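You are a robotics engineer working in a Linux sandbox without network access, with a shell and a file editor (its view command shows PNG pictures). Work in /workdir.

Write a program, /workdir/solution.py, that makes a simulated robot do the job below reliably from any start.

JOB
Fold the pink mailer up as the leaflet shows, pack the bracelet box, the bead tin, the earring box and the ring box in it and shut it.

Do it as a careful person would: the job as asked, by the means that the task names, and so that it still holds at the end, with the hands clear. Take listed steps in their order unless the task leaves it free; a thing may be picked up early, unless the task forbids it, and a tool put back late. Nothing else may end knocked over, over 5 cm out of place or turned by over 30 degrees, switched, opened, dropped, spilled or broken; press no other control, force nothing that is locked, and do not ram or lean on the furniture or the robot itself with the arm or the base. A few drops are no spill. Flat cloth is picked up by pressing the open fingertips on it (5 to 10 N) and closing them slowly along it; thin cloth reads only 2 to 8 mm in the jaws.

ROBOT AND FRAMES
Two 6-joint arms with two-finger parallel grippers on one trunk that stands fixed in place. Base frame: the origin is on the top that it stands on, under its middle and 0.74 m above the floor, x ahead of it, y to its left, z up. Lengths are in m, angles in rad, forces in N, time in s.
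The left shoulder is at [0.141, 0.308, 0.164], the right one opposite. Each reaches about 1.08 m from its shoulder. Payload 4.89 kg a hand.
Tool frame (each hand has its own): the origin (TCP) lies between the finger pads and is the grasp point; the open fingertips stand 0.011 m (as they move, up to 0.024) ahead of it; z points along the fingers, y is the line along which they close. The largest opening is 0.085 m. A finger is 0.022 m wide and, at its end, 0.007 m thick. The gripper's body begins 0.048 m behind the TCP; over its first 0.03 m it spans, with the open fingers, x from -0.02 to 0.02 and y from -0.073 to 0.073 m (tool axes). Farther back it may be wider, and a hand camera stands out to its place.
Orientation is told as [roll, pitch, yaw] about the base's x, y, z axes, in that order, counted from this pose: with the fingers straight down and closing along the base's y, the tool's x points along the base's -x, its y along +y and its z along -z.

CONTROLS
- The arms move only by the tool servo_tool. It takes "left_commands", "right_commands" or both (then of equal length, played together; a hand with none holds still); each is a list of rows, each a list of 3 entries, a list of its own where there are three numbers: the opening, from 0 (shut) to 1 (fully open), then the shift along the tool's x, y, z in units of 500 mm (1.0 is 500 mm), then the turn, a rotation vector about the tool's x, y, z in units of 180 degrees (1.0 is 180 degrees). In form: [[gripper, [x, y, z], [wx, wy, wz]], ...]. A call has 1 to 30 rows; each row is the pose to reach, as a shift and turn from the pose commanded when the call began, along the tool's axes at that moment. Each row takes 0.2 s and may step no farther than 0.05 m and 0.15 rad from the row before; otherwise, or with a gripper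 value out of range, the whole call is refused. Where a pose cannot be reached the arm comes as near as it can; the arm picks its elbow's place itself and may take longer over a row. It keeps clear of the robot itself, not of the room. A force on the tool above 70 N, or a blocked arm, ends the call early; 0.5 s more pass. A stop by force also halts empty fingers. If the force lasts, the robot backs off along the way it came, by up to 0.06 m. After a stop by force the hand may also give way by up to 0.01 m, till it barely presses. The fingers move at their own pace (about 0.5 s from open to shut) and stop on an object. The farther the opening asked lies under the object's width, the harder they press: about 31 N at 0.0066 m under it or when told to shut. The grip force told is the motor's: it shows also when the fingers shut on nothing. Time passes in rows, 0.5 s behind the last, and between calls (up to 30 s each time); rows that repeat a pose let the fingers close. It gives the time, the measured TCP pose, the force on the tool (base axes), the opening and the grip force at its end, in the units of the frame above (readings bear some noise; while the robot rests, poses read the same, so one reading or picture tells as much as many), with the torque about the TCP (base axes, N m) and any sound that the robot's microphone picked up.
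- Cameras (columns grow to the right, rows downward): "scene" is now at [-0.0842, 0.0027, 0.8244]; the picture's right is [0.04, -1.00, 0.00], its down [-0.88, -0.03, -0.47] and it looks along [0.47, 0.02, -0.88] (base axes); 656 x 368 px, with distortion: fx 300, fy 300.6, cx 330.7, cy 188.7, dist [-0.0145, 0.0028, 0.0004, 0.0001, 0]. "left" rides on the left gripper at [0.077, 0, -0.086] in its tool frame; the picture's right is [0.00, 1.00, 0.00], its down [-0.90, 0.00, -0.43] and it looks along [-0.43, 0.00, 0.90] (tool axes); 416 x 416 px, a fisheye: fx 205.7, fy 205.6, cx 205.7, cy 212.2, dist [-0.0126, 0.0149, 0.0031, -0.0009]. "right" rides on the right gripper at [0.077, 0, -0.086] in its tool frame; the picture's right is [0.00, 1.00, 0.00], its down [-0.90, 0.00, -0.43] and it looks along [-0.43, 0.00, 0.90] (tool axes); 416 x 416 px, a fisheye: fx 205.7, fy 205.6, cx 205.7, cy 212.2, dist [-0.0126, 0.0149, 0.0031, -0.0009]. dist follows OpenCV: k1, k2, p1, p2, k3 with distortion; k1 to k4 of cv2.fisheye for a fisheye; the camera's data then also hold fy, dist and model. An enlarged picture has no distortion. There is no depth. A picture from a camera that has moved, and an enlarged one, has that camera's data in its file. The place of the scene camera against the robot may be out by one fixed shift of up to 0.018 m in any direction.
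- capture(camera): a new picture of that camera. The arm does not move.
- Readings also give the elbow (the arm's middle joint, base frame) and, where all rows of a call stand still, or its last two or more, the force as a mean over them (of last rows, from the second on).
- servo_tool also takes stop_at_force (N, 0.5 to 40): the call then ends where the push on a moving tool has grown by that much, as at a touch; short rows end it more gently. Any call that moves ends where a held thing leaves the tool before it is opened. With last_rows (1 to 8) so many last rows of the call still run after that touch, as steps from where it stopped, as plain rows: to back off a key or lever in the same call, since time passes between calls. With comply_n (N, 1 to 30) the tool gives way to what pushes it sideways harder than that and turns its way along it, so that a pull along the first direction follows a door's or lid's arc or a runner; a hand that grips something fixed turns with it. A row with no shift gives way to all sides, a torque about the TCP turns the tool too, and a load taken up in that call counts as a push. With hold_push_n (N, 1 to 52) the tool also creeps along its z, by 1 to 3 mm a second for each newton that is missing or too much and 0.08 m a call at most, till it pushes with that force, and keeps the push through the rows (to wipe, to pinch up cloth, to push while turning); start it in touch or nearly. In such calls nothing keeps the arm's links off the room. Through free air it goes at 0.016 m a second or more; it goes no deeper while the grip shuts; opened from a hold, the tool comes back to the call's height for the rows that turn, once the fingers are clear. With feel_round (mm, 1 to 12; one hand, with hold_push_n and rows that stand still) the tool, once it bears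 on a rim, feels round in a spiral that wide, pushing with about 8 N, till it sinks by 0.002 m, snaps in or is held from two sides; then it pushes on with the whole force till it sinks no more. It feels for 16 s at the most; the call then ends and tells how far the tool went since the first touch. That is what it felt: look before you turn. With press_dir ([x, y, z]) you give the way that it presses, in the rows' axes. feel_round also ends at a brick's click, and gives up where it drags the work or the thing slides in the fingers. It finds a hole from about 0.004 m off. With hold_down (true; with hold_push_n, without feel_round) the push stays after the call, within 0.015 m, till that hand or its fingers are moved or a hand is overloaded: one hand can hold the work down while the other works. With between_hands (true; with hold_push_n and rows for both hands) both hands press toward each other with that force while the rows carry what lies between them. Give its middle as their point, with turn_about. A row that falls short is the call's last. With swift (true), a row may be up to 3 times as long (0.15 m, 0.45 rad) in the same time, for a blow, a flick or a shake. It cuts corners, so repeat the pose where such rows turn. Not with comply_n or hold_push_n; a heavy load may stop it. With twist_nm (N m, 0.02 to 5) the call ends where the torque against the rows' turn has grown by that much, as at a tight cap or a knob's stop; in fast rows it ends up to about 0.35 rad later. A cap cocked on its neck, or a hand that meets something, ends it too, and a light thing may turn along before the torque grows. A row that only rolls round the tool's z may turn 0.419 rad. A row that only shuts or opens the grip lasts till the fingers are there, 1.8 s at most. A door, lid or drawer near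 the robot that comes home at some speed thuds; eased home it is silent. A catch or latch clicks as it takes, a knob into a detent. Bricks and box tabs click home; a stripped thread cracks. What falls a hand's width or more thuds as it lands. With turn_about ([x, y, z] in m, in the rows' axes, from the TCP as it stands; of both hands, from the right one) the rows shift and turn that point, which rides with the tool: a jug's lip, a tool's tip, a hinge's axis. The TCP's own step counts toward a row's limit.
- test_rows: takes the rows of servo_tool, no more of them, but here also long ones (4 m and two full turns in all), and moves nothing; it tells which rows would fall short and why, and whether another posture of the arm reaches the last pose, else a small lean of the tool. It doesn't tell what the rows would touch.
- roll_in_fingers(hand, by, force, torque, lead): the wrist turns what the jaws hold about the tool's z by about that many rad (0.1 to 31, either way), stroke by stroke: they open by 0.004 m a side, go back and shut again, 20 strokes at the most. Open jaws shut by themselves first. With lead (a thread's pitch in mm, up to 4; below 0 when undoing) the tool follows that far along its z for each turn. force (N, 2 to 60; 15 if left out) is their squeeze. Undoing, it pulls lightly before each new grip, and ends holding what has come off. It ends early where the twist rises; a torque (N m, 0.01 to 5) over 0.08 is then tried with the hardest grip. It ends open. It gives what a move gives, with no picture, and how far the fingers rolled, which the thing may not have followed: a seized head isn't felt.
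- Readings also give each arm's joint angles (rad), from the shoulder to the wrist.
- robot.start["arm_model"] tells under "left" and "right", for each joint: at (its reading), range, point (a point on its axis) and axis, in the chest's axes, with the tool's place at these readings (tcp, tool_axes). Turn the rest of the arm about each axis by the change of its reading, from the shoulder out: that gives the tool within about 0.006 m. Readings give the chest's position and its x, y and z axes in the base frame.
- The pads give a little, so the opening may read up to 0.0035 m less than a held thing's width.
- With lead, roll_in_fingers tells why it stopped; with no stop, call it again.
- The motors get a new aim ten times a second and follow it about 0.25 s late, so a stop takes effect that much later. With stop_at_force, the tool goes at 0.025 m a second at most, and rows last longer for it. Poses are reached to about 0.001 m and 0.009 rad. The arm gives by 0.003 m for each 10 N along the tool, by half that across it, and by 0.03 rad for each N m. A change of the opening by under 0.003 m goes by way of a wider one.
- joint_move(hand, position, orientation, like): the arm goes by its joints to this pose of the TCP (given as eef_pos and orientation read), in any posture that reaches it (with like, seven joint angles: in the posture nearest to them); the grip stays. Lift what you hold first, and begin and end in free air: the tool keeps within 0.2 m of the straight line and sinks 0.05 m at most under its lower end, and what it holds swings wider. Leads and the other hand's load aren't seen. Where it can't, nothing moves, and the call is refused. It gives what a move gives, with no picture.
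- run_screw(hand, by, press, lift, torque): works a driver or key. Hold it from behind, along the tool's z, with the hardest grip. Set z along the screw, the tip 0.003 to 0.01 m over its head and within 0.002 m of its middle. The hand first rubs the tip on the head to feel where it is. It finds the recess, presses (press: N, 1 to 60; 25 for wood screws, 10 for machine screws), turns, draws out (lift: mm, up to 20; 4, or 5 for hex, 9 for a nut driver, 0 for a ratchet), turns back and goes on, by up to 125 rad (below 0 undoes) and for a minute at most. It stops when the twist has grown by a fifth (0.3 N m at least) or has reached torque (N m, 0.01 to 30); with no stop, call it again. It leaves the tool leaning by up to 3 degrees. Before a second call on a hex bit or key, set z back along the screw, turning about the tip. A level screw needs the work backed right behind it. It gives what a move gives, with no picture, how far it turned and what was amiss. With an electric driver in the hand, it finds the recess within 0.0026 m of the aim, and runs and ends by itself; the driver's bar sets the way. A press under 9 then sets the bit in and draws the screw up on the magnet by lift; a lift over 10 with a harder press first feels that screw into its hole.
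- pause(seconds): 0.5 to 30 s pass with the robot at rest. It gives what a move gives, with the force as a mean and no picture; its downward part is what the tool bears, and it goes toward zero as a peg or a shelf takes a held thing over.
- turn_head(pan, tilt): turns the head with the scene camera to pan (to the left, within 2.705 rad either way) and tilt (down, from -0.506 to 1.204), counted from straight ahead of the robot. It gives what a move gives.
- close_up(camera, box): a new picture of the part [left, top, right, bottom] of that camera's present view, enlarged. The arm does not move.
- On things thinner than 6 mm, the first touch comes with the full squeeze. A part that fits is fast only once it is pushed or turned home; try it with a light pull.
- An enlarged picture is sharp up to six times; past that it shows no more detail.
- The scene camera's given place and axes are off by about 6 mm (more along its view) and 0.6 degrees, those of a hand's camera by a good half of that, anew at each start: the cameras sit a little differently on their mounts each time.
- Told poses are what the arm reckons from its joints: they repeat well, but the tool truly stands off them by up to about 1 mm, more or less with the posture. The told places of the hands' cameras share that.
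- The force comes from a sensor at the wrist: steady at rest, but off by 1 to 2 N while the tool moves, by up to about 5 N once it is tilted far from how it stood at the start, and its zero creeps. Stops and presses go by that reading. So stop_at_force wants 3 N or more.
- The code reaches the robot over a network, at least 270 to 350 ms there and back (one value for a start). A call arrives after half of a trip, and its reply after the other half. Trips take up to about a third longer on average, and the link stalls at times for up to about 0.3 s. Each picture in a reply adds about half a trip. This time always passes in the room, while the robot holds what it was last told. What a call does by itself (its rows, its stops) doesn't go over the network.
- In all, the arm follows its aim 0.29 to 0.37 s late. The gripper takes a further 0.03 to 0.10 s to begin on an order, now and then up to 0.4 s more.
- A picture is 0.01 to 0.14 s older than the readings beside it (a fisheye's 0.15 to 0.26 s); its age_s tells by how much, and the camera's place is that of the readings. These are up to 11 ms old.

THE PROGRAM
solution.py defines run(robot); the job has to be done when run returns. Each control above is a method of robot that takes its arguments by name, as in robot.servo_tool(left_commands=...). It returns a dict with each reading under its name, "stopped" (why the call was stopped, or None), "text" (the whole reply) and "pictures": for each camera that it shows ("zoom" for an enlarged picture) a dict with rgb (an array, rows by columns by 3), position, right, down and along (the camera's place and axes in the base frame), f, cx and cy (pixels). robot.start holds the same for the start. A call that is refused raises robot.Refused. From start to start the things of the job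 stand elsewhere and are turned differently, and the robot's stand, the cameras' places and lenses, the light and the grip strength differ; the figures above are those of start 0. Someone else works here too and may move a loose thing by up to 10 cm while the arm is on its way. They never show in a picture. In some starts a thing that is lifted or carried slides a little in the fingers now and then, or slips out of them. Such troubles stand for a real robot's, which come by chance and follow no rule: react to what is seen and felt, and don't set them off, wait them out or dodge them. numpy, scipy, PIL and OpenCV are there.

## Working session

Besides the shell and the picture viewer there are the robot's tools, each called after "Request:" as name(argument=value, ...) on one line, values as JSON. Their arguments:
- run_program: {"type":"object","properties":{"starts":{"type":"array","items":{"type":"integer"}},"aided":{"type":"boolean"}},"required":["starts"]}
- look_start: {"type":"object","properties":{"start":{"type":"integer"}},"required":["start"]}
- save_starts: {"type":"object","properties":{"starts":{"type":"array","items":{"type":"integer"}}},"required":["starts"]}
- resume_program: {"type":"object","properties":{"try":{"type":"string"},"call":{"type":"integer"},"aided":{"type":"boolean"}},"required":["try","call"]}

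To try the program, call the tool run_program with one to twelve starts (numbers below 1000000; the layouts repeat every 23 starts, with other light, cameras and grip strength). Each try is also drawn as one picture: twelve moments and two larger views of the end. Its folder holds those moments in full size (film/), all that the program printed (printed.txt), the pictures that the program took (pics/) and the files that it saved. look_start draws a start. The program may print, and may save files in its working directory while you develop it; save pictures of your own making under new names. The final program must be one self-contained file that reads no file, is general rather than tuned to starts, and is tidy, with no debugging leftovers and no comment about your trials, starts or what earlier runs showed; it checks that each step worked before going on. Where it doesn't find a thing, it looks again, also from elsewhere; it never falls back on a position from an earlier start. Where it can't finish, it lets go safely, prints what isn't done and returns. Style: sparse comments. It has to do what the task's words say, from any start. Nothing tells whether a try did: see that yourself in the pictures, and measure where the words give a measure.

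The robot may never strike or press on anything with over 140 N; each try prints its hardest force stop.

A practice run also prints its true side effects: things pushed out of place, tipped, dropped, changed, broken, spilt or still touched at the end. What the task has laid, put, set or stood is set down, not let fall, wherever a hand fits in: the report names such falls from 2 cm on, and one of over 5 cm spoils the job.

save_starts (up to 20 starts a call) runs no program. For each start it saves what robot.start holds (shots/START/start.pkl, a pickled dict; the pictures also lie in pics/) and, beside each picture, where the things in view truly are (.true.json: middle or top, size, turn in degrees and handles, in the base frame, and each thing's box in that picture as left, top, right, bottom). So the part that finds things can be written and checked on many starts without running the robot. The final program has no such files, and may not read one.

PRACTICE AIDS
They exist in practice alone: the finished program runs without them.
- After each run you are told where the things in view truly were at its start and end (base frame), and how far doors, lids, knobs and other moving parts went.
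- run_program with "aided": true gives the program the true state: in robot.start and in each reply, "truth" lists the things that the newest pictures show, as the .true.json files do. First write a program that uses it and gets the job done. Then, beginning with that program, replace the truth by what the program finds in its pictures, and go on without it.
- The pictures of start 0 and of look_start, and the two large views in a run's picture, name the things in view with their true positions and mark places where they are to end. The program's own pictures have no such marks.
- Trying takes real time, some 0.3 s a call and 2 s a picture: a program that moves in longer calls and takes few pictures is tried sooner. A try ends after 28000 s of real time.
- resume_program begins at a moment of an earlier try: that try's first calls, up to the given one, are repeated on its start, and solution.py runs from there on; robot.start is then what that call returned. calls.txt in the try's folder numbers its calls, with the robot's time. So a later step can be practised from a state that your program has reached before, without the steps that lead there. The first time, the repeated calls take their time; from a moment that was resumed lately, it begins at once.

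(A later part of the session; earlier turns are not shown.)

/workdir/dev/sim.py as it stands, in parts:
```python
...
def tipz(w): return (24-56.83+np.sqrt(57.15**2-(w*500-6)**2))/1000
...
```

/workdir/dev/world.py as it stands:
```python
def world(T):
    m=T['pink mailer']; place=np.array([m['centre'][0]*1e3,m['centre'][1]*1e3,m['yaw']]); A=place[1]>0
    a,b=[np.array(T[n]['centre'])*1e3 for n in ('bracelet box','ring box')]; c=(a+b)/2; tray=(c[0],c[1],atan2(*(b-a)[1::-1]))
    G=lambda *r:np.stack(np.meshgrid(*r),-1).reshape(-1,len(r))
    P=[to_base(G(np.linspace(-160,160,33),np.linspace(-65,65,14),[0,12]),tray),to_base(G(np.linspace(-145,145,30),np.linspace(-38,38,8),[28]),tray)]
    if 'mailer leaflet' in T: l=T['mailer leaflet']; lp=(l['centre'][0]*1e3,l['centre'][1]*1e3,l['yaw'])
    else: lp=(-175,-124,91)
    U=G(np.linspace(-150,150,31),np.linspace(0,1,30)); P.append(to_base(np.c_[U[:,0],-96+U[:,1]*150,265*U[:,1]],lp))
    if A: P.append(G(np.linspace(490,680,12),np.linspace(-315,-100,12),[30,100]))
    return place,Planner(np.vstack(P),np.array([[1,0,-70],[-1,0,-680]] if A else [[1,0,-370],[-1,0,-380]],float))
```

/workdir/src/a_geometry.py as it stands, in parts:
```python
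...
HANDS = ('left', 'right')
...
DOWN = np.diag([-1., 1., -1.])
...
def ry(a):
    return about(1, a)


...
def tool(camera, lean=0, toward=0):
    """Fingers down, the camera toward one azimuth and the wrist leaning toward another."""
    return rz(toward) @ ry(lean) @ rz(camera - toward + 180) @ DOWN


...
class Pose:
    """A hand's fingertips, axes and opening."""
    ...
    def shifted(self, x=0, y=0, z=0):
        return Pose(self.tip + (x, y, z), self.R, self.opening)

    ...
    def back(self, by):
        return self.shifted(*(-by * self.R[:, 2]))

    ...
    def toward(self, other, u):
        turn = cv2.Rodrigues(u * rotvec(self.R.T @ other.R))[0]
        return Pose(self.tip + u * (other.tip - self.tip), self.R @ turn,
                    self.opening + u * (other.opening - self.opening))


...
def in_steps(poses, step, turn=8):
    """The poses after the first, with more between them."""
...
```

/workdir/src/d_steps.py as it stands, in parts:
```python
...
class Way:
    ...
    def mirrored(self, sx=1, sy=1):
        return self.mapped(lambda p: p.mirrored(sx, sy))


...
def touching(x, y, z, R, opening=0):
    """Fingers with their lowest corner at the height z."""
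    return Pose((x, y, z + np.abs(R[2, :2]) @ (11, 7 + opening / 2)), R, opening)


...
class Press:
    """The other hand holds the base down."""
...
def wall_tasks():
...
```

Request:
run_program(starts=[14,2,3], aided=true)

```text
start 14: the program ran to its end; ended at 432 s after 144 calls; force stops 0; side effects: none; picture: runs/025_start14/film.png
truly, at the start (base frame, m): pink mailer middle [0.221, -0.121, 0.001], turned 57.0 degrees; bracelet box middle [0.244, 0.267, 0.016], turned -96.0 degrees; pink mailer inside top [0.218, -0.119, 0.002], turned 57.0 degrees; bead tin middle [0.167, 0.272, 0.017], turned -99.0 degrees; earring box middle [0.088, 0.279, 0.017], turned -90.0 degrees; ring box middle [0.008, 0.285, 0.017], turned -98.0 degrees; pink mailer right inner wall middle [0.322, 0.032, 0.001], turned to 0.0 degrees (shut 90.0, open 0.0); pink mailer right wall top middle [0.304, 0.005, 0.001], turned to 0.0 degrees (shut 90.0, open 0.0); pink mailer right outer wall middle [0.286, -0.023, 0.001], turned to -0.0 degrees (shut 90.0, open 0.0); pink mailer right front ear middle [0.352, -0.077, 0.001], turned to -0.0 degrees (shut 90.0, open 0.0); pink mailer right back ear middle [0.209, 0.017, 0.001], turned to 0.0 degrees (shut 90.0, open 0.0); pink mailer front wall middle [0.294, -0.168, 0.001], turned to 0.0 degrees (shut 90.0, open 0.0); pink mailer right lid wing middle [0.131, 0.059, 0.001], turned to 0.0 degrees (shut 90.0, open 0.0); pink mailer back wall middle [0.148, -0.073, 0.001], turned to -0.0 degrees (shut 90.0, open 0.0); pink mailer lid middle [0.077, -0.026, 0.001], turned to -0.0 degrees (shut 90.0, open 0.0); order tray middle [0.123, 0.276, 0.006], turned -94.0 degrees
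truly, at the end (base frame, m): pink mailer middle [0.985, -0.291, -0.643], turned -175.0 degrees; bracelet box middle [0.244, 0.267, 0.016], turned -96.0 degrees; pink mailer inside top [0.984, -0.287, -0.642], turned -175.0 degrees; bead tin middle [0.167, 0.272, 0.017], turned -99.0 degrees; earring box middle [0.088, 0.279, 0.017], turned -90.0 degrees; ring box middle [0.008, 0.285, 0.017], turned -98.0 degrees
truly, parts that move: pink mailer right inner wall turns from 90 (shut) to 0 (open) degrees: 0 at the start, -0.1 to 0 on the way, -0.1 at the end; pink mailer right wall top turns from 90 (shut) to 0 (open) degrees: 0 at the start, -0.1 to 0 on the way, -0.1 at the end; pink mailer right outer wall turns from 90 (shut) to 0 (open) degrees: -0 at the start, -2.2 to 0.4 on the way, -0.1 at the end; pink mailer right front ear turns from 90 (shut) to 0 (open) degrees: -0 at the start, -21.7 to 160.3 on the way, 95.5 at the end; pink mailer right back ear turns from 90 (shut) to 0 (open) degrees: 0 at the start, -19.8 to 148.8 on the way, 88.1 at the end; pink mailer front wall turns from 90 (shut) to 0 (open) degrees: 0 at the start, 0 to 147 on the way, 70.4 at the end; pink mailer right lid wing turns from 90 (shut) to 0 (open) degrees: 0 at the start, -4.8 to 9.6 on the way, 9.6 at the end; pink mailer back wall turns from 90 (shut) to 0 (open) degrees: -0 at the start, -0.6 to 149.1 on the way, 60.9 at the end

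start 2: the program ran to its end; ended at 277 s after 83 calls; force stops 0; side effects: none; picture: runs/025_start2/film.png
truly, at the start (base frame, m): pink mailer middle [0.246, -0.152, 0.001], turned 81.0 degrees; bracelet box middle [0.286, 0.389, 0.016], turned -20.0 degrees; pink mailer inside top [0.242, -0.151, 0.002], turned 81.0 degrees; bead tin middle [0.262, 0.316, 0.017], turned -23.0 degrees; earring box middle [0.237, 0.24, 0.017], turned -14.0 degrees; ring box middle [0.212, 0.164, 0.017], turned -22.0 degrees; pink mailer right front ear middle [0.347, -0.058, 0.001], turned to -0.0 degrees (shut 90.0, open 0.0); pink mailer right inner wall middle [0.274, 0.029, 0.001], turned to 0.0 degrees (shut 90.0, open 0.0); pink mailer right wall top middle [0.269, -0.003, 0.001], turned to 0.0 degrees (shut 90.0, open 0.0); pink mailer right outer wall middle [0.264, -0.036, 0.001], turned to -0.0 degrees (shut 90.0, open 0.0); pink mailer front wall middle [0.331, -0.165, 0.001], turned to 0.0 degrees (shut 90.0, open 0.0); order tray middle [0.248, 0.273, 0.006], turned -18.0 degrees; pink mailer right back ear middle [0.178, -0.032, 0.001], turned to 0.0 degrees (shut 90.0, open 0.0); pink mailer left front ear middle [0.313, -0.272, 0.001], turned to -0.0 degrees (shut 90.0, open 0.0); pink mailer back wall middle [0.16, -0.138, 0.001], turned to -0.0 degrees (shut 90.0, open 0.0)
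truly, at the end (base frame, m): pink mailer middle [0.286, -0.152, 0.001], turned 122.0 degrees; bracelet box middle [0.286, 0.389, 0.016], turned -20.0 degrees; pink mailer inside top [0.283, -0.154, 0.002], turned 122.0 degrees; bead tin middle [0.262, 0.316, 0.017], turned -23.0 degrees; earring box middle [0.237, 0.24, 0.017], turned -14.0 degrees; ring box middle [0.212, 0.164, 0.017], turned -22.0 degrees; order tray middle [0.248, 0.273, 0.006], turned -18.0 degrees
truly, parts that move: pink mailer right front ear turns from 90 (shut) to 0 (open) degrees: -0 at the start, -18.9 to 145.5 on the way, 69.8 at the end; pink mailer right inner wall turns from 90 (shut) to 0 (open) degrees: 0 at the start, 0 to 0 on the way, -0 at the end; pink mailer right wall top turns from 90 (shut) to 0 (open) degrees: 0 at the start, 0 to 0 on the way, -0 at the end; pink mailer right outer wall turns from 90 (shut) to 0 (open) degrees: -0 at the start, -0.1 to 0.8 on the way, 0.3 at the end; pink mailer front wall turns from 90 (shut) to 0 (open) degrees: 0 at the start, 0 to 146.1 on the way, 87 at the end; pink mailer right back ear turns from 90 (shut) to 0 (open) degrees: 0 at the start, -14.6 to 143.7 on the way, 85 at the end; pink mailer left front ear turns from 90 (shut) to 0 (open) degrees: -0 at the start, -18.9 to -0 on the way, -6.5 at the end; pink mailer back wall turns from 90 (shut) to 0 (open) degrees: -0 at the start, -0.6 to 147.6 on the way, 70.3 at the end

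start 3: the program ran to its end; ended at 32 s after 11 calls; force stops 0; side effects: none; picture: runs/025_start3/film.png
truly, at the start (base frame, m): pink mailer middle [0.041, 0.151, 0.001], turned -83.0 degrees; bracelet box middle [0.276, -0.382, 0.016], turned -165.0 degrees; pink mailer inside top [0.045, 0.152, 0.002], turned -83.0 degrees; bead tin middle [0.254, -0.309, 0.017], turned -168.0 degrees; earring box middle [0.23, -0.232, 0.017], turned -159.0 degrees; ring box middle [0.207, -0.156, 0.017], turned -167.0 degrees; purple beaded t-shirt middle [0.584, -0.201, 0.034], its own corners (two of the hem, then the upper outer ends) [[0.505, -0.209, 0.001], [0.576, -0.197, 0.001], [0.633, -0.298, 0.001], [0.53, -0.125, 0.001]], the middle of its top edge [0.671, -0.225, 0.008], 20% lying open; mailer leaflet middle [0.496, 0.154, 0.133], turned -90.0 degrees; order tray middle [0.241, -0.266, 0.006], turned -163.0 degrees; pink mailer right lid wing middle [0.225, 0.071, 0.001], turned to 0.0 degrees (shut 90.0, open 0.0); pink mailer tuck flap middle [0.294, 0.181, 0.001], turned to -0.0 degrees (shut 90.0, open 0.0); pink mailer right back ear middle [0.138, 0.054, 0.001], turned to 0.0 degrees (shut 90.0, open 0.0); pink mailer lid middle [0.212, 0.171, 0.001], turned to -0.0 degrees (shut 90.0, open 0.0)
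truly, at the end (base frame, m): pink mailer middle [0.035, 0.204, 0.001], turned -84.0 degrees; bracelet box middle [0.276, -0.382, 0.016], turned -165.0 degrees; pink mailer inside top [0.039, 0.204, 0.002], turned -84.0 degrees; bead tin middle [0.254, -0.309, 0.017], turned -168.0 degrees; earring box middle [0.23, -0.232, 0.017], turned -159.0 degrees; ring box middle [0.207, -0.156, 0.017], turned -167.0 degrees; pink mailer back wall middle [0.122, 0.212, 0.001], turned to -0.0 degrees (shut 90.0, open 0.0); pink mailer right back ear middle [0.131, 0.105, 0.001], turned to -0.0 degrees (shut 90.0, open 0.0); pink mailer lid middle [0.207, 0.221, 0.001], turned to 0.0 degrees (shut 90.0, open 0.0); pink mailer right outer wall middle [0.047, 0.087, 0.001], turned to -0.0 degrees (shut 90.0, open 0.0); pink mailer right lid wing middle [0.219, 0.121, 0.001], turned to 0.0 degrees (shut 90.0, open 0.0); pink mailer left back ear middle [0.109, 0.32, 0.001], turned to 0.0 degrees (shut 90.0, open 0.0); pink mailer right wall top middle [0.051, 0.054, 0.001], turned to -0.0 degrees (shut 90.0, open 0.0); pink mailer left lid wing middle [0.198, 0.322, 0.001], turned to 0.0 degrees (shut 90.0, open 0.0); pink mailer left outer wall middle [0.023, 0.32, 0.001], turned to -0.0 degrees (shut 90.0, open 0.0); pink mailer front wall middle [-0.051, 0.195, 0.001], turned to -0.0 degrees (shut 90.0, open 0.0)
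truly, parts that move: pink mailer right lid wing turns from 90 (shut) to 0 (open) degrees: 0 at the start, 0 to 0 on the way, 0 at the end; pink mailer tuck flap turns from 90 (shut) to 0 (open) degrees: -0 at the start, -0 to -0 on the way, -0 at the end; pink mailer right back ear turns from 90 (shut) to 0 (open) degrees: 0 at the start, -0.1 to 0 on the way, -0 at the end; pink mailer lid turns from 90 (shut) to 0 (open) degrees: -0 at the start, -0 to -0 on the way, 0 at the end; pink mailer left lid wing turns from 90 (shut) to 0 (open) degrees: 0 at the start, 0 to 0 on the way, 0 at the end; pink mailer right inner wall turns from 90 (shut) to 0 (open) degrees: 0 at the start, 0 to 0 on the way, -0 at the end; pink mailer right outer wall turns from 90 (shut) to 0 (open) degrees: -0 at the start, -0 to -0 on the way, -0 at the end; pink mailer back wall turns from 90 (shut) to 0 (open) degrees: -0 at the start, -0 to -0 on the way, -0 at the end
```

```bash
cd /workdir; for s in 14 2 3; do echo "=== $s"; cat runs/025_start$s/log.txt | grep -v -E "feel_edge|travel|hold_down|feel_table|take_wall" | cut -c1-170; done
```

```text
=== 14
== front wall
6 follow t16/23 [0 0 1 0]  | l[   0.8 -116.4    4.7] F[-0.  -0.5  0.3] w52
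14 follow t30/53 [1 1 1 0] fw=48 | l[  -0.1 -106.    35.7] F[-0.6 -2.  -1.6] w52
15 follow t31/56 [1 1 1 0] fw=50 | l[  -0.1 -104.9   36.7] F[ 0.2 -3.  -0.9] w52
16 follow t34/64 [1 1 1 0] fw=145 lfe=-12 rfe=-12 | l[  0.3 -27.4  23.4] F[ 0.5 -7.2  3.2] w52
18 follow t46/86 [1 1 1 0] fw=87 lfe=-8 rfe=-8 | l[  0.6 -82.4  95.8] F[ 0.4 -0.2 -1.1] w52
19 let_go t48/89 [1 1 1 0]  | r[-19.7  68.7  91.8] F[-1.1  0.7 -0.9] w0
   place [ 221. -120.   57.]
== back wall
24 carry t92/167 [-6 -28 1 -60]  | l[-54.6 -56.8  29. ] F[-0.1  0.1  0.3] w2
25 let_go t94/172 [0 0 1 0]  | l[  0.6 -59.3  99.2] F[ 0.  -0.3 -0.5] w30
   place [ 241. -140.   -3.]
32 follow t114/196 [0 0 1 0]  | l[ 24.5 282.9   4.9] F[ 0.5 -0.5  0.2] w51
40 follow t127/217 [0 0 9 0]9 fw=97 | l[ 26.1 288.   36.7] F[ 0.4  2.5 -0.3] w51
41 follow t130/225 [0 -2 16 0]16 bw=15 fw=104 l=13 tf=4 | l[ 25.3 219.4 149.5] F[ 0.2  0.3 -1. ] w51
42 follow t132/229 [0 -2 16 0]15 bw=46 l=10 tf=1 | l[ 25.5 131.8 197.2] F[ 0.5  0.5 -1. ] w51
43 follow t134/233 [0 -2 16 0]16 bw=81 | l[ 25.2  22.7 198.9] F[ 0.2  0.1 -0.5] w51
44 follow t137/239 [-0 1 1 0] bw=105 fw=88 l=1 | l[24.9 53.9 41.4] F[ 0.3 -0.1  0.3] w51
45 follow t139/243 [1 1 1 0] bw=147 l=-53 rbe=-7 | l[25.5 14.3 29.4] F[-0.4 17.5  5.7] w52
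47 follow t152/264 [1 0 1 -1] bw=81 l=-29 | l[ 25.1 190.8  55.6] F[ 0.5 -0.5 -1.3] w51
48 let_go t154/266 [1 0 1 -1] fw=86 | r[ 25.9 -50.5  91.3] F[ 0.3 -0.3 -1.3] w0
   place [ 242. -140.   -4.]
== right front ear
53 follow t167/284 [0 0 1 0]  | l[122.4 -99.8  15.6] F[ 0.7  0.  -1.9] w0
54 follow t171/293 [-0 5 1 4] bw=78 fw=79 rfe=160 | l[ 54.5 -27.8  16.8] F[ 1.1  0.3 -1.7] w0
56 follow t183/314 [1 4 1 4]  | l[147.6  19.6  85.7] F[ 0.4  0.1 -1.6] w0
57 let_go t185/317 [-0 4 1 4] rfe=96 | r[-50.2  -0.3  94.8] F[-0.8 -0.8 -0.3] w0
   place [ 242. -136.    0.]
== right back ear
63 follow t199/342 [-1 5 1 5] bw=93 rlw=-5 | l[123.5 100.7  15.8] F[ 7.1  1.5 -0.6] w0
64 follow t203/354 [-8 -5 1 -1] bw=74 rbe=149 rlw=10 | l[54.4 28.2 17.6] F[ 1.5 -0.8 -0.8] w0
66 follow t216/384 [-8 -4 1 -1] rbe=88 | l[147.7  -3.5  87. ] F[ 0.6  0.  -1.7] w0
67 let_go t218/391 [-8 -4 1 -1] l=-33 | r[-49.7  -0.3  94.6] F[-0.8 -0.5 -0.9] w0
   place [ 234. -140.   -1.]
== left front ear
72 carry t252/471 [60 -19 1 -70]  | l[  7.3 -38.   29.3] F[-0.3 -0.3  2.3] w2
73 let_go t254/476 [-1 0 1 0]  | l[ -0.4 -59.1  98.9] F[ 0.3  0.4 -0.5] w30
   place [ 294. -159.  -71.]
80 follow t276/517 [0 0 1 0]  | l[-122.  -100.3   15. ] F[ 0.1 -0.6 -0.8] w0
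81 follow t280/527 [0 0 1 0] fw=83 lfe=146 | l[-54.4 -27.9  16.7] F[-0.2  0.1 -0.5] w0
83 follow t293/555 [0 0 1 0]  | l[-144.8   18.9   87. ] F[ 0.8 -0.8 -1.2] w0
84 let_go t295/558 [0 0 1 0] lfe=87 | r[49.3  0.2 95.1] F[ 0.3 -0.  -1.2] w0
   place [ 294. -159.  -71.]
== left back ear
90 follow t308/581 [0 1 1 0]  | l[-122.2  100.    15. ] F[ 0.1 -0.4 -0.3] w0
91 follow t312/590 [0 1 1 0] bw=78 lbe=146 | l[-54.8  28.2  17.7] F[-0.2 -0.8 -0.3] w0
93 follow t324/611 [0 1 1 0] fw=74 lbe=87 lfe=70 | l[-147.3  -19.9   85.7] F[ 0.5 -0.3 -0.3] w0
94 let_go t326/615 [0 1 1 0]  | r[49.6  0.2 95. ] F[ 1.  -0.5 -1. ] w0
   place [ 295. -159.  -71.]
== left outer wall
99 follow t335/629 [0 0 1 0]  | l[-214.3    0.1    4.7] F[0.2 0.3 0.2] w51
107 follow t348/659 [0 0 1 0] liw=10 low=13 lwt=10 | l[-210.3   -0.4   34.9] F[-0.   0.2 -1.2] w51
108 follow t350/664 [0 0 1 0] low=39 | l[-172.6   -0.3   74. ] F[-0.2  0.1 -0.3] w51
109 follow t353/669 [0 0 1 0] lbe=89 lfe=89 liw=6 low=88 lwt=6 | l[-92.    0.5 103.1] F[-0.7 -0.2  0.1] w51
110 follow t355/673 [0 0 1 0] lbe=87 lfe=87 liw=1 lwt=1 | l[-157.1   -0.   132.9] F[0.3 0.1 0.1] w51
111 let_go t357/676 [0 0 1 0]  | r[49.6  0.  94.7] F[ 0.4 -0.8 -1.2] w0
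   place [ 295. -159.  -71.]
== left inner wall
116 follow t367/689 [0 0 1 0] low=49 | l[-187.5    0.7   47.3] F[-0.3 -0.1 -0.1] w50
117 follow t369/694 [0 0 1 0] lbe=89 lfe=89 liw=3 low=87 lwt=3 | l[-118.1    0.7   81.9] F[-0.3 -0.1 -0.9] w50
118 follow t372/699 [0 0 1 0] bw=66 fw=70 lbe=137 lfe=143 liw=9 low=113 lwt=14 | l[-69.4   0.5  64.2] F[-0.6  0.2  2. ] w42
119 follow t373/703 [0 0 1 0] bw=64 fw=66 lbe=157 lfe=162 liw=2 low=127 lwt=8 | l[-69.8   0.6  46.9] F[-0.6  0.4  3.5] w37
120 follow t375/707 [0 1 1 0] bw=56 fw=58 lbe=154 lfe=157 low=130 lwt=4 | l[-75.    0.2  35.2] F[-1.5  0.2  4. ] w25
121 follow t377/712 [0 1 1 0] bw=54 lbe=127 lfe=130 liw=4 low=114 lwt=8 | l[-83.3   0.   30.4] F[ 0.3 -0.2  0.1] w0
122 follow t379/716 [0 1 1 0] fw=65 lbe=108 lfe=114 low=101 | l[-83.7   0.2 100.2] F[-0.3  0.2 -0.8] w25
123 let_go t381/720 [0 1 1 0]  | r[49.7 -0.4 94.6] F[ 0.5  0.2 -1.3] w0
   place [ 296. -159.  -71.]
== right outer wall
128 follow t392/745 [90 5 3 20]1  | r[213.8   0.6   5.9] F[ 0.4 -0.1  0.3] w52
136 follow t406/773 [92 4 4 19]2 row=-2 | r[216.8   0.4  34.8] F[ 1.5 -0.5 -2. ] w52
137 follow t408/777 [92 3 11 19]7 low=78 lwt=11 rfe=132 | r[179.1  -0.7  73.7] F[ 1.4 -0.2 -1.6] w52
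138 follow t410/783 [94 3 4 18]2 low=70 lwt=13 rfe=96 | r[ 98.1   0.3 103.8] F[ 1.6 -0.5 -1.9] w52
139 follow t412/786 [95 2 4 18]2  | r[162.8   0.7 133.1] F[ 1.  -0.5 -1.8] w52
140 let_go t414/789 [96 2 1 18] low=68 lwt=4 row=-0 | l[-49.6   0.1  94.9] F[ 0.3  0.1 -0.1] w0
   place [ 329. -249.  -53.]
== right inner wall
    > heard: thud
FAILED the left hand missed the front wall
=== 2
== front wall
6 follow t15/22 [0 0 1 0]  | l[   0.1 -116.7    6. ] F[0.  0.4 0.7] w52
21 follow t39/77 [-0 1 1 0] fw=49 | l[   0.1 -105.    36.4] F[ 0.6 -2.7 -0.8] w51
22 follow t41/81 [-0 1 1 0]  | l[  -0.1 -103.9   37.4] F[-0.3 -1.9 -1.5] w51
23 follow t44/87 [-0 1 1 0] fw=145 lfe=-11 rfe=-11 | l[  0.3 -26.9  24.1] F[-0.2 -7.4  3.1] w51
25 follow t56/110 [-0 1 1 0] fw=87 lfe=-6 rfe=-6 | l[  0.9 -81.4  96.4] F[-0.7 -0.5 -0.7] w51
26 let_go t58/112 [-0 1 1 0]  | r[19.7 68.7 91.7] F[-0.6 -0.6 -0.7] w0
   place [ 245. -152.   81.]
== back wall
30 carry t96/177 [-33 -46 1 -90]  | l[-89.8 -91.2  29.3] F[-0.5 -0.5  0.2] w2
31 let_go t98/181 [0 0 1 0]  | l[ 71.3 -58.2  94.3] F[ 0.  -0.7 -0.3] w30
   place [ 285. -192.   -9.]
39 follow t120/209 [-0 1 1 0]  | l[ 23.5 283.6   5.3] F[ 0.  -0.1  0.6] w51
46 follow t133/230 [0 0 9 0]8 fw=96 | l[ 26.1 290.3  36.9] F[0.5 9.8 0.5] w52
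47 follow t136/235 [0 -2 16 0]16 bw=18 fw=104 l=13 tf=-7 | l[ 25.1 219.8 149.4] F[ 0.2  2.8 -0.1] w51
48 follow t138/240 [0 -1 14 0]14 bw=46 | l[ 24.2 133.  198. ] F[0.1 2.3 1.3] w51
49 follow t141/245 [0 -2 16 0]15 bw=82 l=9 tf=-14 | l[ 24.1  23.9 199.5] F[-0.2  1.8  0. ] w51
50 follow t144/250 [-0 1 1 0] bw=104 fw=88 l=1 | l[24.3 55.1 41.7] F[-0.2  2.7  1.3] w51
51 follow t146/255 [1 0 1 0] bw=146 l=-52 rbe=-7 | l[25.6 14.7 29.6] F[-0.2 15.3  6.2] w52
53 follow t159/279 [1 -1 1 -1] bw=80 l=-28 rbe=-1 | l[ 24.4 192.   56. ] F[-0.3  0.9 -0.6] w51
54 let_go t161/282 [0 0 1 -1]  | r[ 25.8 -50.8  90.5] F[-0.3  1.2  0. ] w0
   place [ 285. -192.  -10.]
== right front ear
60 follow t177/306 [1 -1 1 0]  | l[121.3 -99.5  15. ] F[ 0.2 -0.2 -0.2] w0
61 follow t181/315 [1 0 1 0] bw=78 fw=82 rfe=145 | l[ 54.  -27.3  17.2] F[ 1.8  0.3 -0.3] w0
63 follow t193/341 [1 0 1 0]  | l[145.1  19.8  87.5] F[ 0.4 -0.1 -0.5] w0
64 let_go t195/345 [1 0 1 0] rfe=86 | r[-57.9  11.2  89.8] F[ 0.9 -0.9 -0.8] w0
   place [ 286. -192.  -10.]
== right back ear
70 follow t208/370 [-2 1 1 2] rlw=5 | l[125.9 101.8  18.7] F[14.3  2.7  4.3] w0
71 follow t212/383 [-0 1 1 2] bw=72 rbe=143 rlw=2 | l[53.2 28.2 17.3] F[ 0.8 -1.2  0.2] w0
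73 follow t224/415 [0 0 1 2] fw=78 rbe=85 rfe=70 | l[147.4  -2.7  87.3] F[ 0.2 -0.6 -0.8] w0
74 let_go t226/421 [0 0 1 2]  | r[-58.2  11.   89.9] F[ 0.5 -0.4 -1.1] w0
   place [ 286. -192.   -8.]
== left front ear
80 carry t268/514 [-6 40 1 130] bw=70 | l[  9.2 110.9  29.6] F[-0.6  2.   1.8] w2
81 let_go t270/518 [0 0 1 0]  | l[ 71.5 -59.6  93.7] F[ 1.1 -0.5 -0.4] w30
   place [ 286. -152.  122.]
FAILED no free way for the right arm
=== 3
== front wall
4 follow t12/14 [0 0 1 0]  | r[115.1  63.   11.9] F[-2.3 -1.2 -0.6] w0
6 follow t15/21 [0 0 1 0]  | r[152.1  62.9  12.4] F[-2.2 -1.5 -0.9] w0
7 follow t18/27 [-53 1 1 -1]  | r[90.2 63.   6.4] F[-1.6 -1.  -1.2] w0
8 follow t20/29 [-53 1 1 -1]  | r[ 94.  103.2  69.3] F[-2.1 -1.5 -1. ] w0
   place [ 35. 204. -84.]
    > left hand out of reach, approached as far as the arm can: row 5 (row 5: the arm would meet the other arm; short by 0.01 m and 0.017 rad)
FAILED a move fell short: out of reach
```

```bash
cd /workdir
cat > dev/clear.py <<'E'
"""gripper against card, in the mailer's frame, with the MuJoCo shapes"""
from plan import *
import mujoco, sim as S
from scipy.spatial.transform import Rotation as Rot
M=mujoco.MjModel.from_xml_string(S.xml({'pink mailer':dict(centre=[0,0],yaw=0)},1,1,1)); D=mujoco.MjData(M)
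NM={'front wall':'front','back wall':'back','lid':'lid','tuck flap':'tuck'}
for n,s in (('right',1),('left',-1)):
    for a,b in (('front ear','front ear'),('back ear','back ear'),('lid wing','wing'),('outer wall','outer'),('wall top','top'),('inner wall','inner')): NM[n+' '+a]=(b,s)
def setshape(shape):
    for n,k in NM.items(): D.joint(n).qpos[0]=np.radians(shape.get(k,0))
def sethand(h,p):
    a=M.joint(h).qposadr[0]; D.qpos[a:a+3]=p.tcp/1000; D.qpos[a+3:a+7]=Rot.from_matrix(p.R).as_quat(scalar_first=True); y=p.opening/2000
    for s in (1,-1):
        tz=S.tipz(2*y)
        for j,v in (('f',y),('z',tz),('i',np.arcsin((y-.006)/.05715)),('oy',y+.025),('oz',tz-.044),('o',np.radians(40-42*(y/.0426)**1.1))): D.joint(f'{h}{j}{s}').qpos[0]=v
GN=[M.geom(i).name for i in range(M.ngeom)]
HG={h:[i for i,n in enumerate(GN) if n.startswith(h+' ') and n not in NM] for h in HANDS}
CG=[i for i,n in enumerate(GN) if n in NM or n in('base','table')]
def ab(n): return ''.join(w[0] for w in n.split()) if ' ' in n else n
def gap(poses,shapes,limit=8,other=None,skip=()):
    out={}
    for shape in shapes if isinstance(shapes,list) else [shapes]:
        setshape(shape)
        for i,p in enumerate(poses):
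            sethand('right',p); sethand('left',other or Pose((0,0,900),DOWN)); mujoco.mj_kinematics(M,D)
            for g in HG['right']:
                part=GN[g][6:].rstrip('-1')
                for c in CG+(HG['left'] if other else []):
                    k=(ab(GN[c]) if c in CG else 'HAND',part)
                    if k[0] in skip or k in skip or (k[0] in skip and part in('pad','back')): continue
                    d=1000*mujoco.mj_geomDistance(M,D,g,c,0.03,None)
                    if d<limit and d<out.get(k[0],(99,))[0] and abs(d)>1e-9: out[k[0]]=(d,part,i)
    return ' '.join('%s/%s=%.0f@%d'%(k,v[1],v[0],v[2]) for k,v in out.items())
def dense(poses,step=12): return poses[:1]+in_steps(poses,step)
E
grep -E "hold_down" runs/025_start14/log.txt | head -8; cat > /tmp/a.py <<'E'
from clear import *
T=wall_tasks()
for h in T[1].holds: print(gap(dense(h.poses),{'front':87}))
for y,lean,sway in ((-12,19,0),(-12,22,0),(-8,19,20),(-8,22,20),(-10,20,12)):
    p=touching(0,y,0,ry(sway)@tool(-90,lean,-90))
    print(y,lean,sway,gap(dense([p,p.back(95)]),{'front':87},skip=('base','table')),'|',[l for l in range(-80,-30) if not gap([p],{'back':148,'lid':l},0,skip=('base','table','fw'))][-1])
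print('ears')
for a in [(c,l,t) for c in (-135,-90,-45,0,45,90,135,180) for l,t in ((35,0),(38,-20),(45,0))]:
    def tip(x,y,z): return Pose((x,y,z),tool(*a))
    P=dense([tip(165,84,18).back(70),tip(165,84,18),tip(122,82,15),tip(116,60,15),tip(104,25,15),tip(78,17,17),tip(54,28,17),tip(54,28,17).back(90)])
    print(a,gap(P,[{'front':85,'back':b,'lid':l,('front ear',1):87} for b in (74,90) for l in (-22,-34)],skip=('rbe',)))
E
dev/py /tmp/a.py
```

```text
4 hold_down t13/15 [0 0 1 0]  | r[-1.8 36.7 11.9] F[-0.8  1.1 -0.4] w0
5 hold_down t15/19 [0 0 1 0]  | r[-0.3 34.4  5.9] F[-3.3  3.8 12.1] w0
30 hold_down t110/191 [0 0 1 0]  | r[  2.4 -23.4  14.7] F[ 0.2 -2.3 11.4] w0
31 hold_down t112/193 [0 0 1 0]  | r[  2.4 -22.1  13.6] F[-1.6 -4.9 41.6] w0
51 hold_down t163/278 [0 0 1 0]  | r[-26.3  -0.   10.2] F[-1.  -0.2  0. ] w0
52 hold_down t165/280 [0 0 1 0]  | r[-25.7  -0.1   4.2] F[-6.2 -3.8 15.8] w0
61 hold_down t196/334 [0 0 1 0]  | r[-26.7  -0.6   9.1] F[-0.7 -0.6  0.2] w0
62 hold_down t197/337 [0 0 1 0]  | r[-25.7  -0.2   4.2] F[-6.2 -4.1 17.5] w0
fw/inner=-2@0 base/pad=-2@0 table/back=7@0
fw/outer=-16@0 table/pad=1@0 base/pad=-2@0
fw/outer=-16@0 base/pad=-2@0 table/pad=1@0
-12 19 0 fw/inner=5@2 | -62
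-12 22 0 fw/inner=2@0 | -58
-8 19 20 fw/palm2=6@0 rfe/outer=7@1 | -65
-8 22 20 fw/inner=2@0 rfe/outer=2@1 | -60
-10 20 12 fw/inner=5@0 | -62
ears
(-135, 35, 0) rlw/outer=-16@15 table/pad=8@10 row/pad=6@13 rfe/heel=4@22 base/pad=8@22 bw/outer=-6@22 lid/outer=-11@22
(-135, 38, -20) rlw/outer=-8@12 row/pad=7@13 rfe/heel=-4@22 bw/heel=5@22 lid/heel=5@22
(-135, 45, 0) table/pad=6@10 rlw/outer=-13@22 row/pad=4@13 base/pad=6@20 rfe/heel=4@22 bw/outer=-8@22 lid/outer=-7@22
(-90, 35, 0) rlw/outer=-18@11 bw/inner=8@22 lid/inner=8@22
(-90, 38, -20) row/pad=7@13 rfe/inner=1@20 rlw/outer=-10@10
(-90, 45, 0) rlw/box=-11@22 bw/inner=8@22 lid/inner=8@22
(-45, 35, 0) table/pad=8@10 row/pad=6@13 rfe/heel=4@19 base/pad=8@20 bw/heel=-1@22 rlw/box=-3@22 lid/inner=5@22
(-45, 38, -20) table/pad=7@10 row/pad=5@13 rfe/heel=-5@20 base/pad=7@21 bw/heel=6@22
(-45, 45, 0) table/pad=6@10 row/pad=4@13 rfe/outer=2@20 base/pad=6@20 bw/inner=3@22 rlw/heel=-27@20
(0, 35, 0) row/pad=7@14 rfe/heel=1@21 rlw/outer=-20@25 bw/outer=-12@22 lid/outer=-7@22
(0, 38, -20) table/pad=7@10 row/pad=5@13 base/pad=7@21 rfe/outer=-11@22 rlw/outer=-10@22 bw/outer=1@22 lid/outer=3@22
(0, 45, 0) table/pad=7@10 row/pad=6@14 base/pad=8@21 rfe/outer=1@22 rlw/outer=-10@24 bw/outer=-11@22 lid/outer=2@23
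(45, 35, 0) rlw/outer=-16@15 table/pad=8@10 row/pad=6@13 rfe/heel=4@22 bw/outer=-6@22 lid/outer=-11@22
(45, 38, -20) rlw/outer=-8@12 row/pad=7@13 rfe/heel=-4@22 bw/heel=5@22 lid/heel=5@22
(45, 45, 0) table/pad=6@10 rlw/outer=-13@22 row/pad=4@13 base/pad=6@20 rfe/heel=4@22 bw/outer=-21@18 lid/outer=-7@22
(90, 35, 0) rlw/outer=-18@11 bw/inner=8@22 lid/inner=8@22
(90, 38, -20) row/pad=7@13 rfe/inner=1@20 rlw/cam=-17@22
(90, 45, 0) rlw/cam=-10@22 bw/inner=8@22 lid/inner=8@22
(135, 35, 0) table/pad=8@10 rlw/cam=-13@16 row/pad=6@13 rfe/outer=4@19 base/pad=8@20 bw/heel=-1@22 lid/cam=-15@22 tf/cam=0@23
(135, 38, -20) table/pad=7@10 row/pad=5@13 rfe/heel=-5@20 base/pad=7@20 rlw/cam=-0@13 bw/heel=6@22
(135, 45, 0) table/pad=6@10 row/pad=4@13 base/pad=6@20 rfe/outer=2@20 bw/heel=3@22 rlw/cam=-17@22 lid/cam=1@22
(180, 35, 0) row/pad=7@14 rfe/heel=1@21 rlw/outer=-20@25 bw/outer=-12@22 lid/outer=-7@22
(180, 38, -20) table/pad=7@10 row/pad=5@14 base/pad=7@22 rfe/outer=-11@22 rlw/outer=-10@22 bw/outer=1@22 lid/outer=3@22
(180, 45, 0) table/pad=7@10 row/pad=6@13 base/pad=8@20 rfe/outer=1@22 rlw/outer=-10@24 bw/outer=-11@22 lid/outer=2@23
```

```bash
cd /workdir; cat > /tmp/a.py <<'E'
from clear import *
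def ear(camera,first,last,ybeh=84):
    a,b=(Pose((0,0,0),tool(camera,*l)) for l in (first,last))
    def tip(x,y,z,u=0): return a.toward(b,u).shifted(x,y,z)
    end=(54,28) if abs(camera)==90 else (57,31)
    return dense([tip(160,ybeh,16).back(60),tip(160,ybeh,16),tip(122,ybeh-2,14),tip(116,55,14),tip(104,25,14,.4),tip(78,17,14,.8),tip(*end,14,1),tip(*end,14,1).back(90)])
print('back')
for a in [(-90,(45,0),(22,-30)),(-90,(48,0),(15,-45)),(-90,(45,0),(35,-20)),(-90,(44,-8),(25,-30)),(0,(32,0),(26,-65)),(0,(30,0),(24,-80)),(0,(34,0),(35,-45)),(-45,(38,0),(25,-50)),(180,(45,0),(30,-50))]:
    print(a,gap(ear(*a),[{'front':85,'back':b,'lid':l} for b in (74,90) for l in (-22,-38)],6,skip=('rbe',)))
print('front')
for a in [(c,l,l) for c in (90,-90) for l in ((0,0),(15,0),(30,0),(20,60),(12,-60))]:
    print(a,gap([p.mirrored(1,-1) for p in ear(*a)],[{'front':f,'back':b,'lid':l,('back ear',1):87} for f,b in ((87,74),(76,86)) for l in (-22,-38)],6,skip=('rfe',)))
print('holds')
SH=[{'front':f,'back':b,'lid':l,('back ear',-1):e,('front ear',-1):e,('outer',-1):o} for f,b in ((87,74),(76,88)) for l in (-22,-38) for e,o in ((0,0),(87,49))]
for a in [(-25,0,180,15,180),(-15,0,-135,20,-150),(-15,0,-90,18,180),(-15,0,135,28,165),(-25,-5,-90,0,180),(-25,-5,-90,12,-90),(-20,-5,-90,18,-150),(-20,0,90,18,-150),(-25,0,0,25,180)]:
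    h=Press(*a); print(a,gap(dense(h.poses),SH,6,skip=('base','table')))
E
dev/py /tmp/a.py
```

```text
back
(-90, (45, 0), (22, -30)) rlw/outer=-3@11
(-90, (48, 0), (15, -45)) rlw/outer=2@11
(-90, (45, 0), (35, -20)) rlw/outer=-3@11
(-90, (44, -8), (25, -30)) rlw/outer=-3@10
(0, (32, 0), (26, -65)) fw/outer=-2@21 rfe/outer=-2@20 rlw/box=-4@10
(0, (30, 0), (24, -80)) fw/outer=-1@21 rfe/outer=-0@20 rlw/box=-8@10
(0, (34, 0), (35, -45)) row/pad=5@18 rfe/outer=-7@19 base/pad=5@20 fw/outer=-4@20 rlw/box=-0@10
(-45, (38, 0), (25, -50)) row/pad=4@12 rlw/outer=6@21 bw/heel=5@21
(180, (45, 0), (30, -50)) row/pad=5@12 base/pad=6@19 rfe/outer=-4@20 fw/outer=-2@21 rlw/outer=3@16
front
(90, (0, 0), (0, 0)) fw/outer=-4@12
(90, (15, 0), (15, 0)) 
(90, (30, 0), (30, 0)) 
(90, (20, 60), (20, 60)) fw/inner=-6@21
(90, (12, -60), (12, -60)) fw/outer=3@12 rbe/inner=1@18
(-90, (0, 0), (0, 0)) fw/outer=-4@12
(-90, (15, 0), (15, 0)) 
(-90, (30, 0), (30, 0)) 
(-90, (20, 60), (20, 60)) fw/inner=-6@21
(-90, (12, -60), (12, -60)) fw/outer=3@12 rlw/cam=-15@18 rbe/inner=2@19 lid/cam=-11@19
holds
(-25, 0, 180, 15, 180) fw/outer=5@0 bw/outer=4@0 lid/outer=-2@0
(-15, 0, -135, 20, -150) fw/outer=3@0 lbe/outer=4@0
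(-15, 0, -90, 18, 180) lfe/outer=-2@0 lbe/outer=-2@0
(-15, 0, 135, 28, 165) llw/cam=-11@1 lfe/outer=-10@0 lid/outer=2@0
(-25, -5, -90, 0, 180) 
(-25, -5, -90, 12, -90) 
(-20, -5, -90, 18, -150) lfe/outer=-9@0
(-20, 0, 90, 18, -150) lfe/outer=-7@0 lbe/outer=5@0
(-25, 0, 0, 25, 180) fw/outer=2@0 bw/outer=1@0 lid/outer=-4@0 llw/outer=1@1
```

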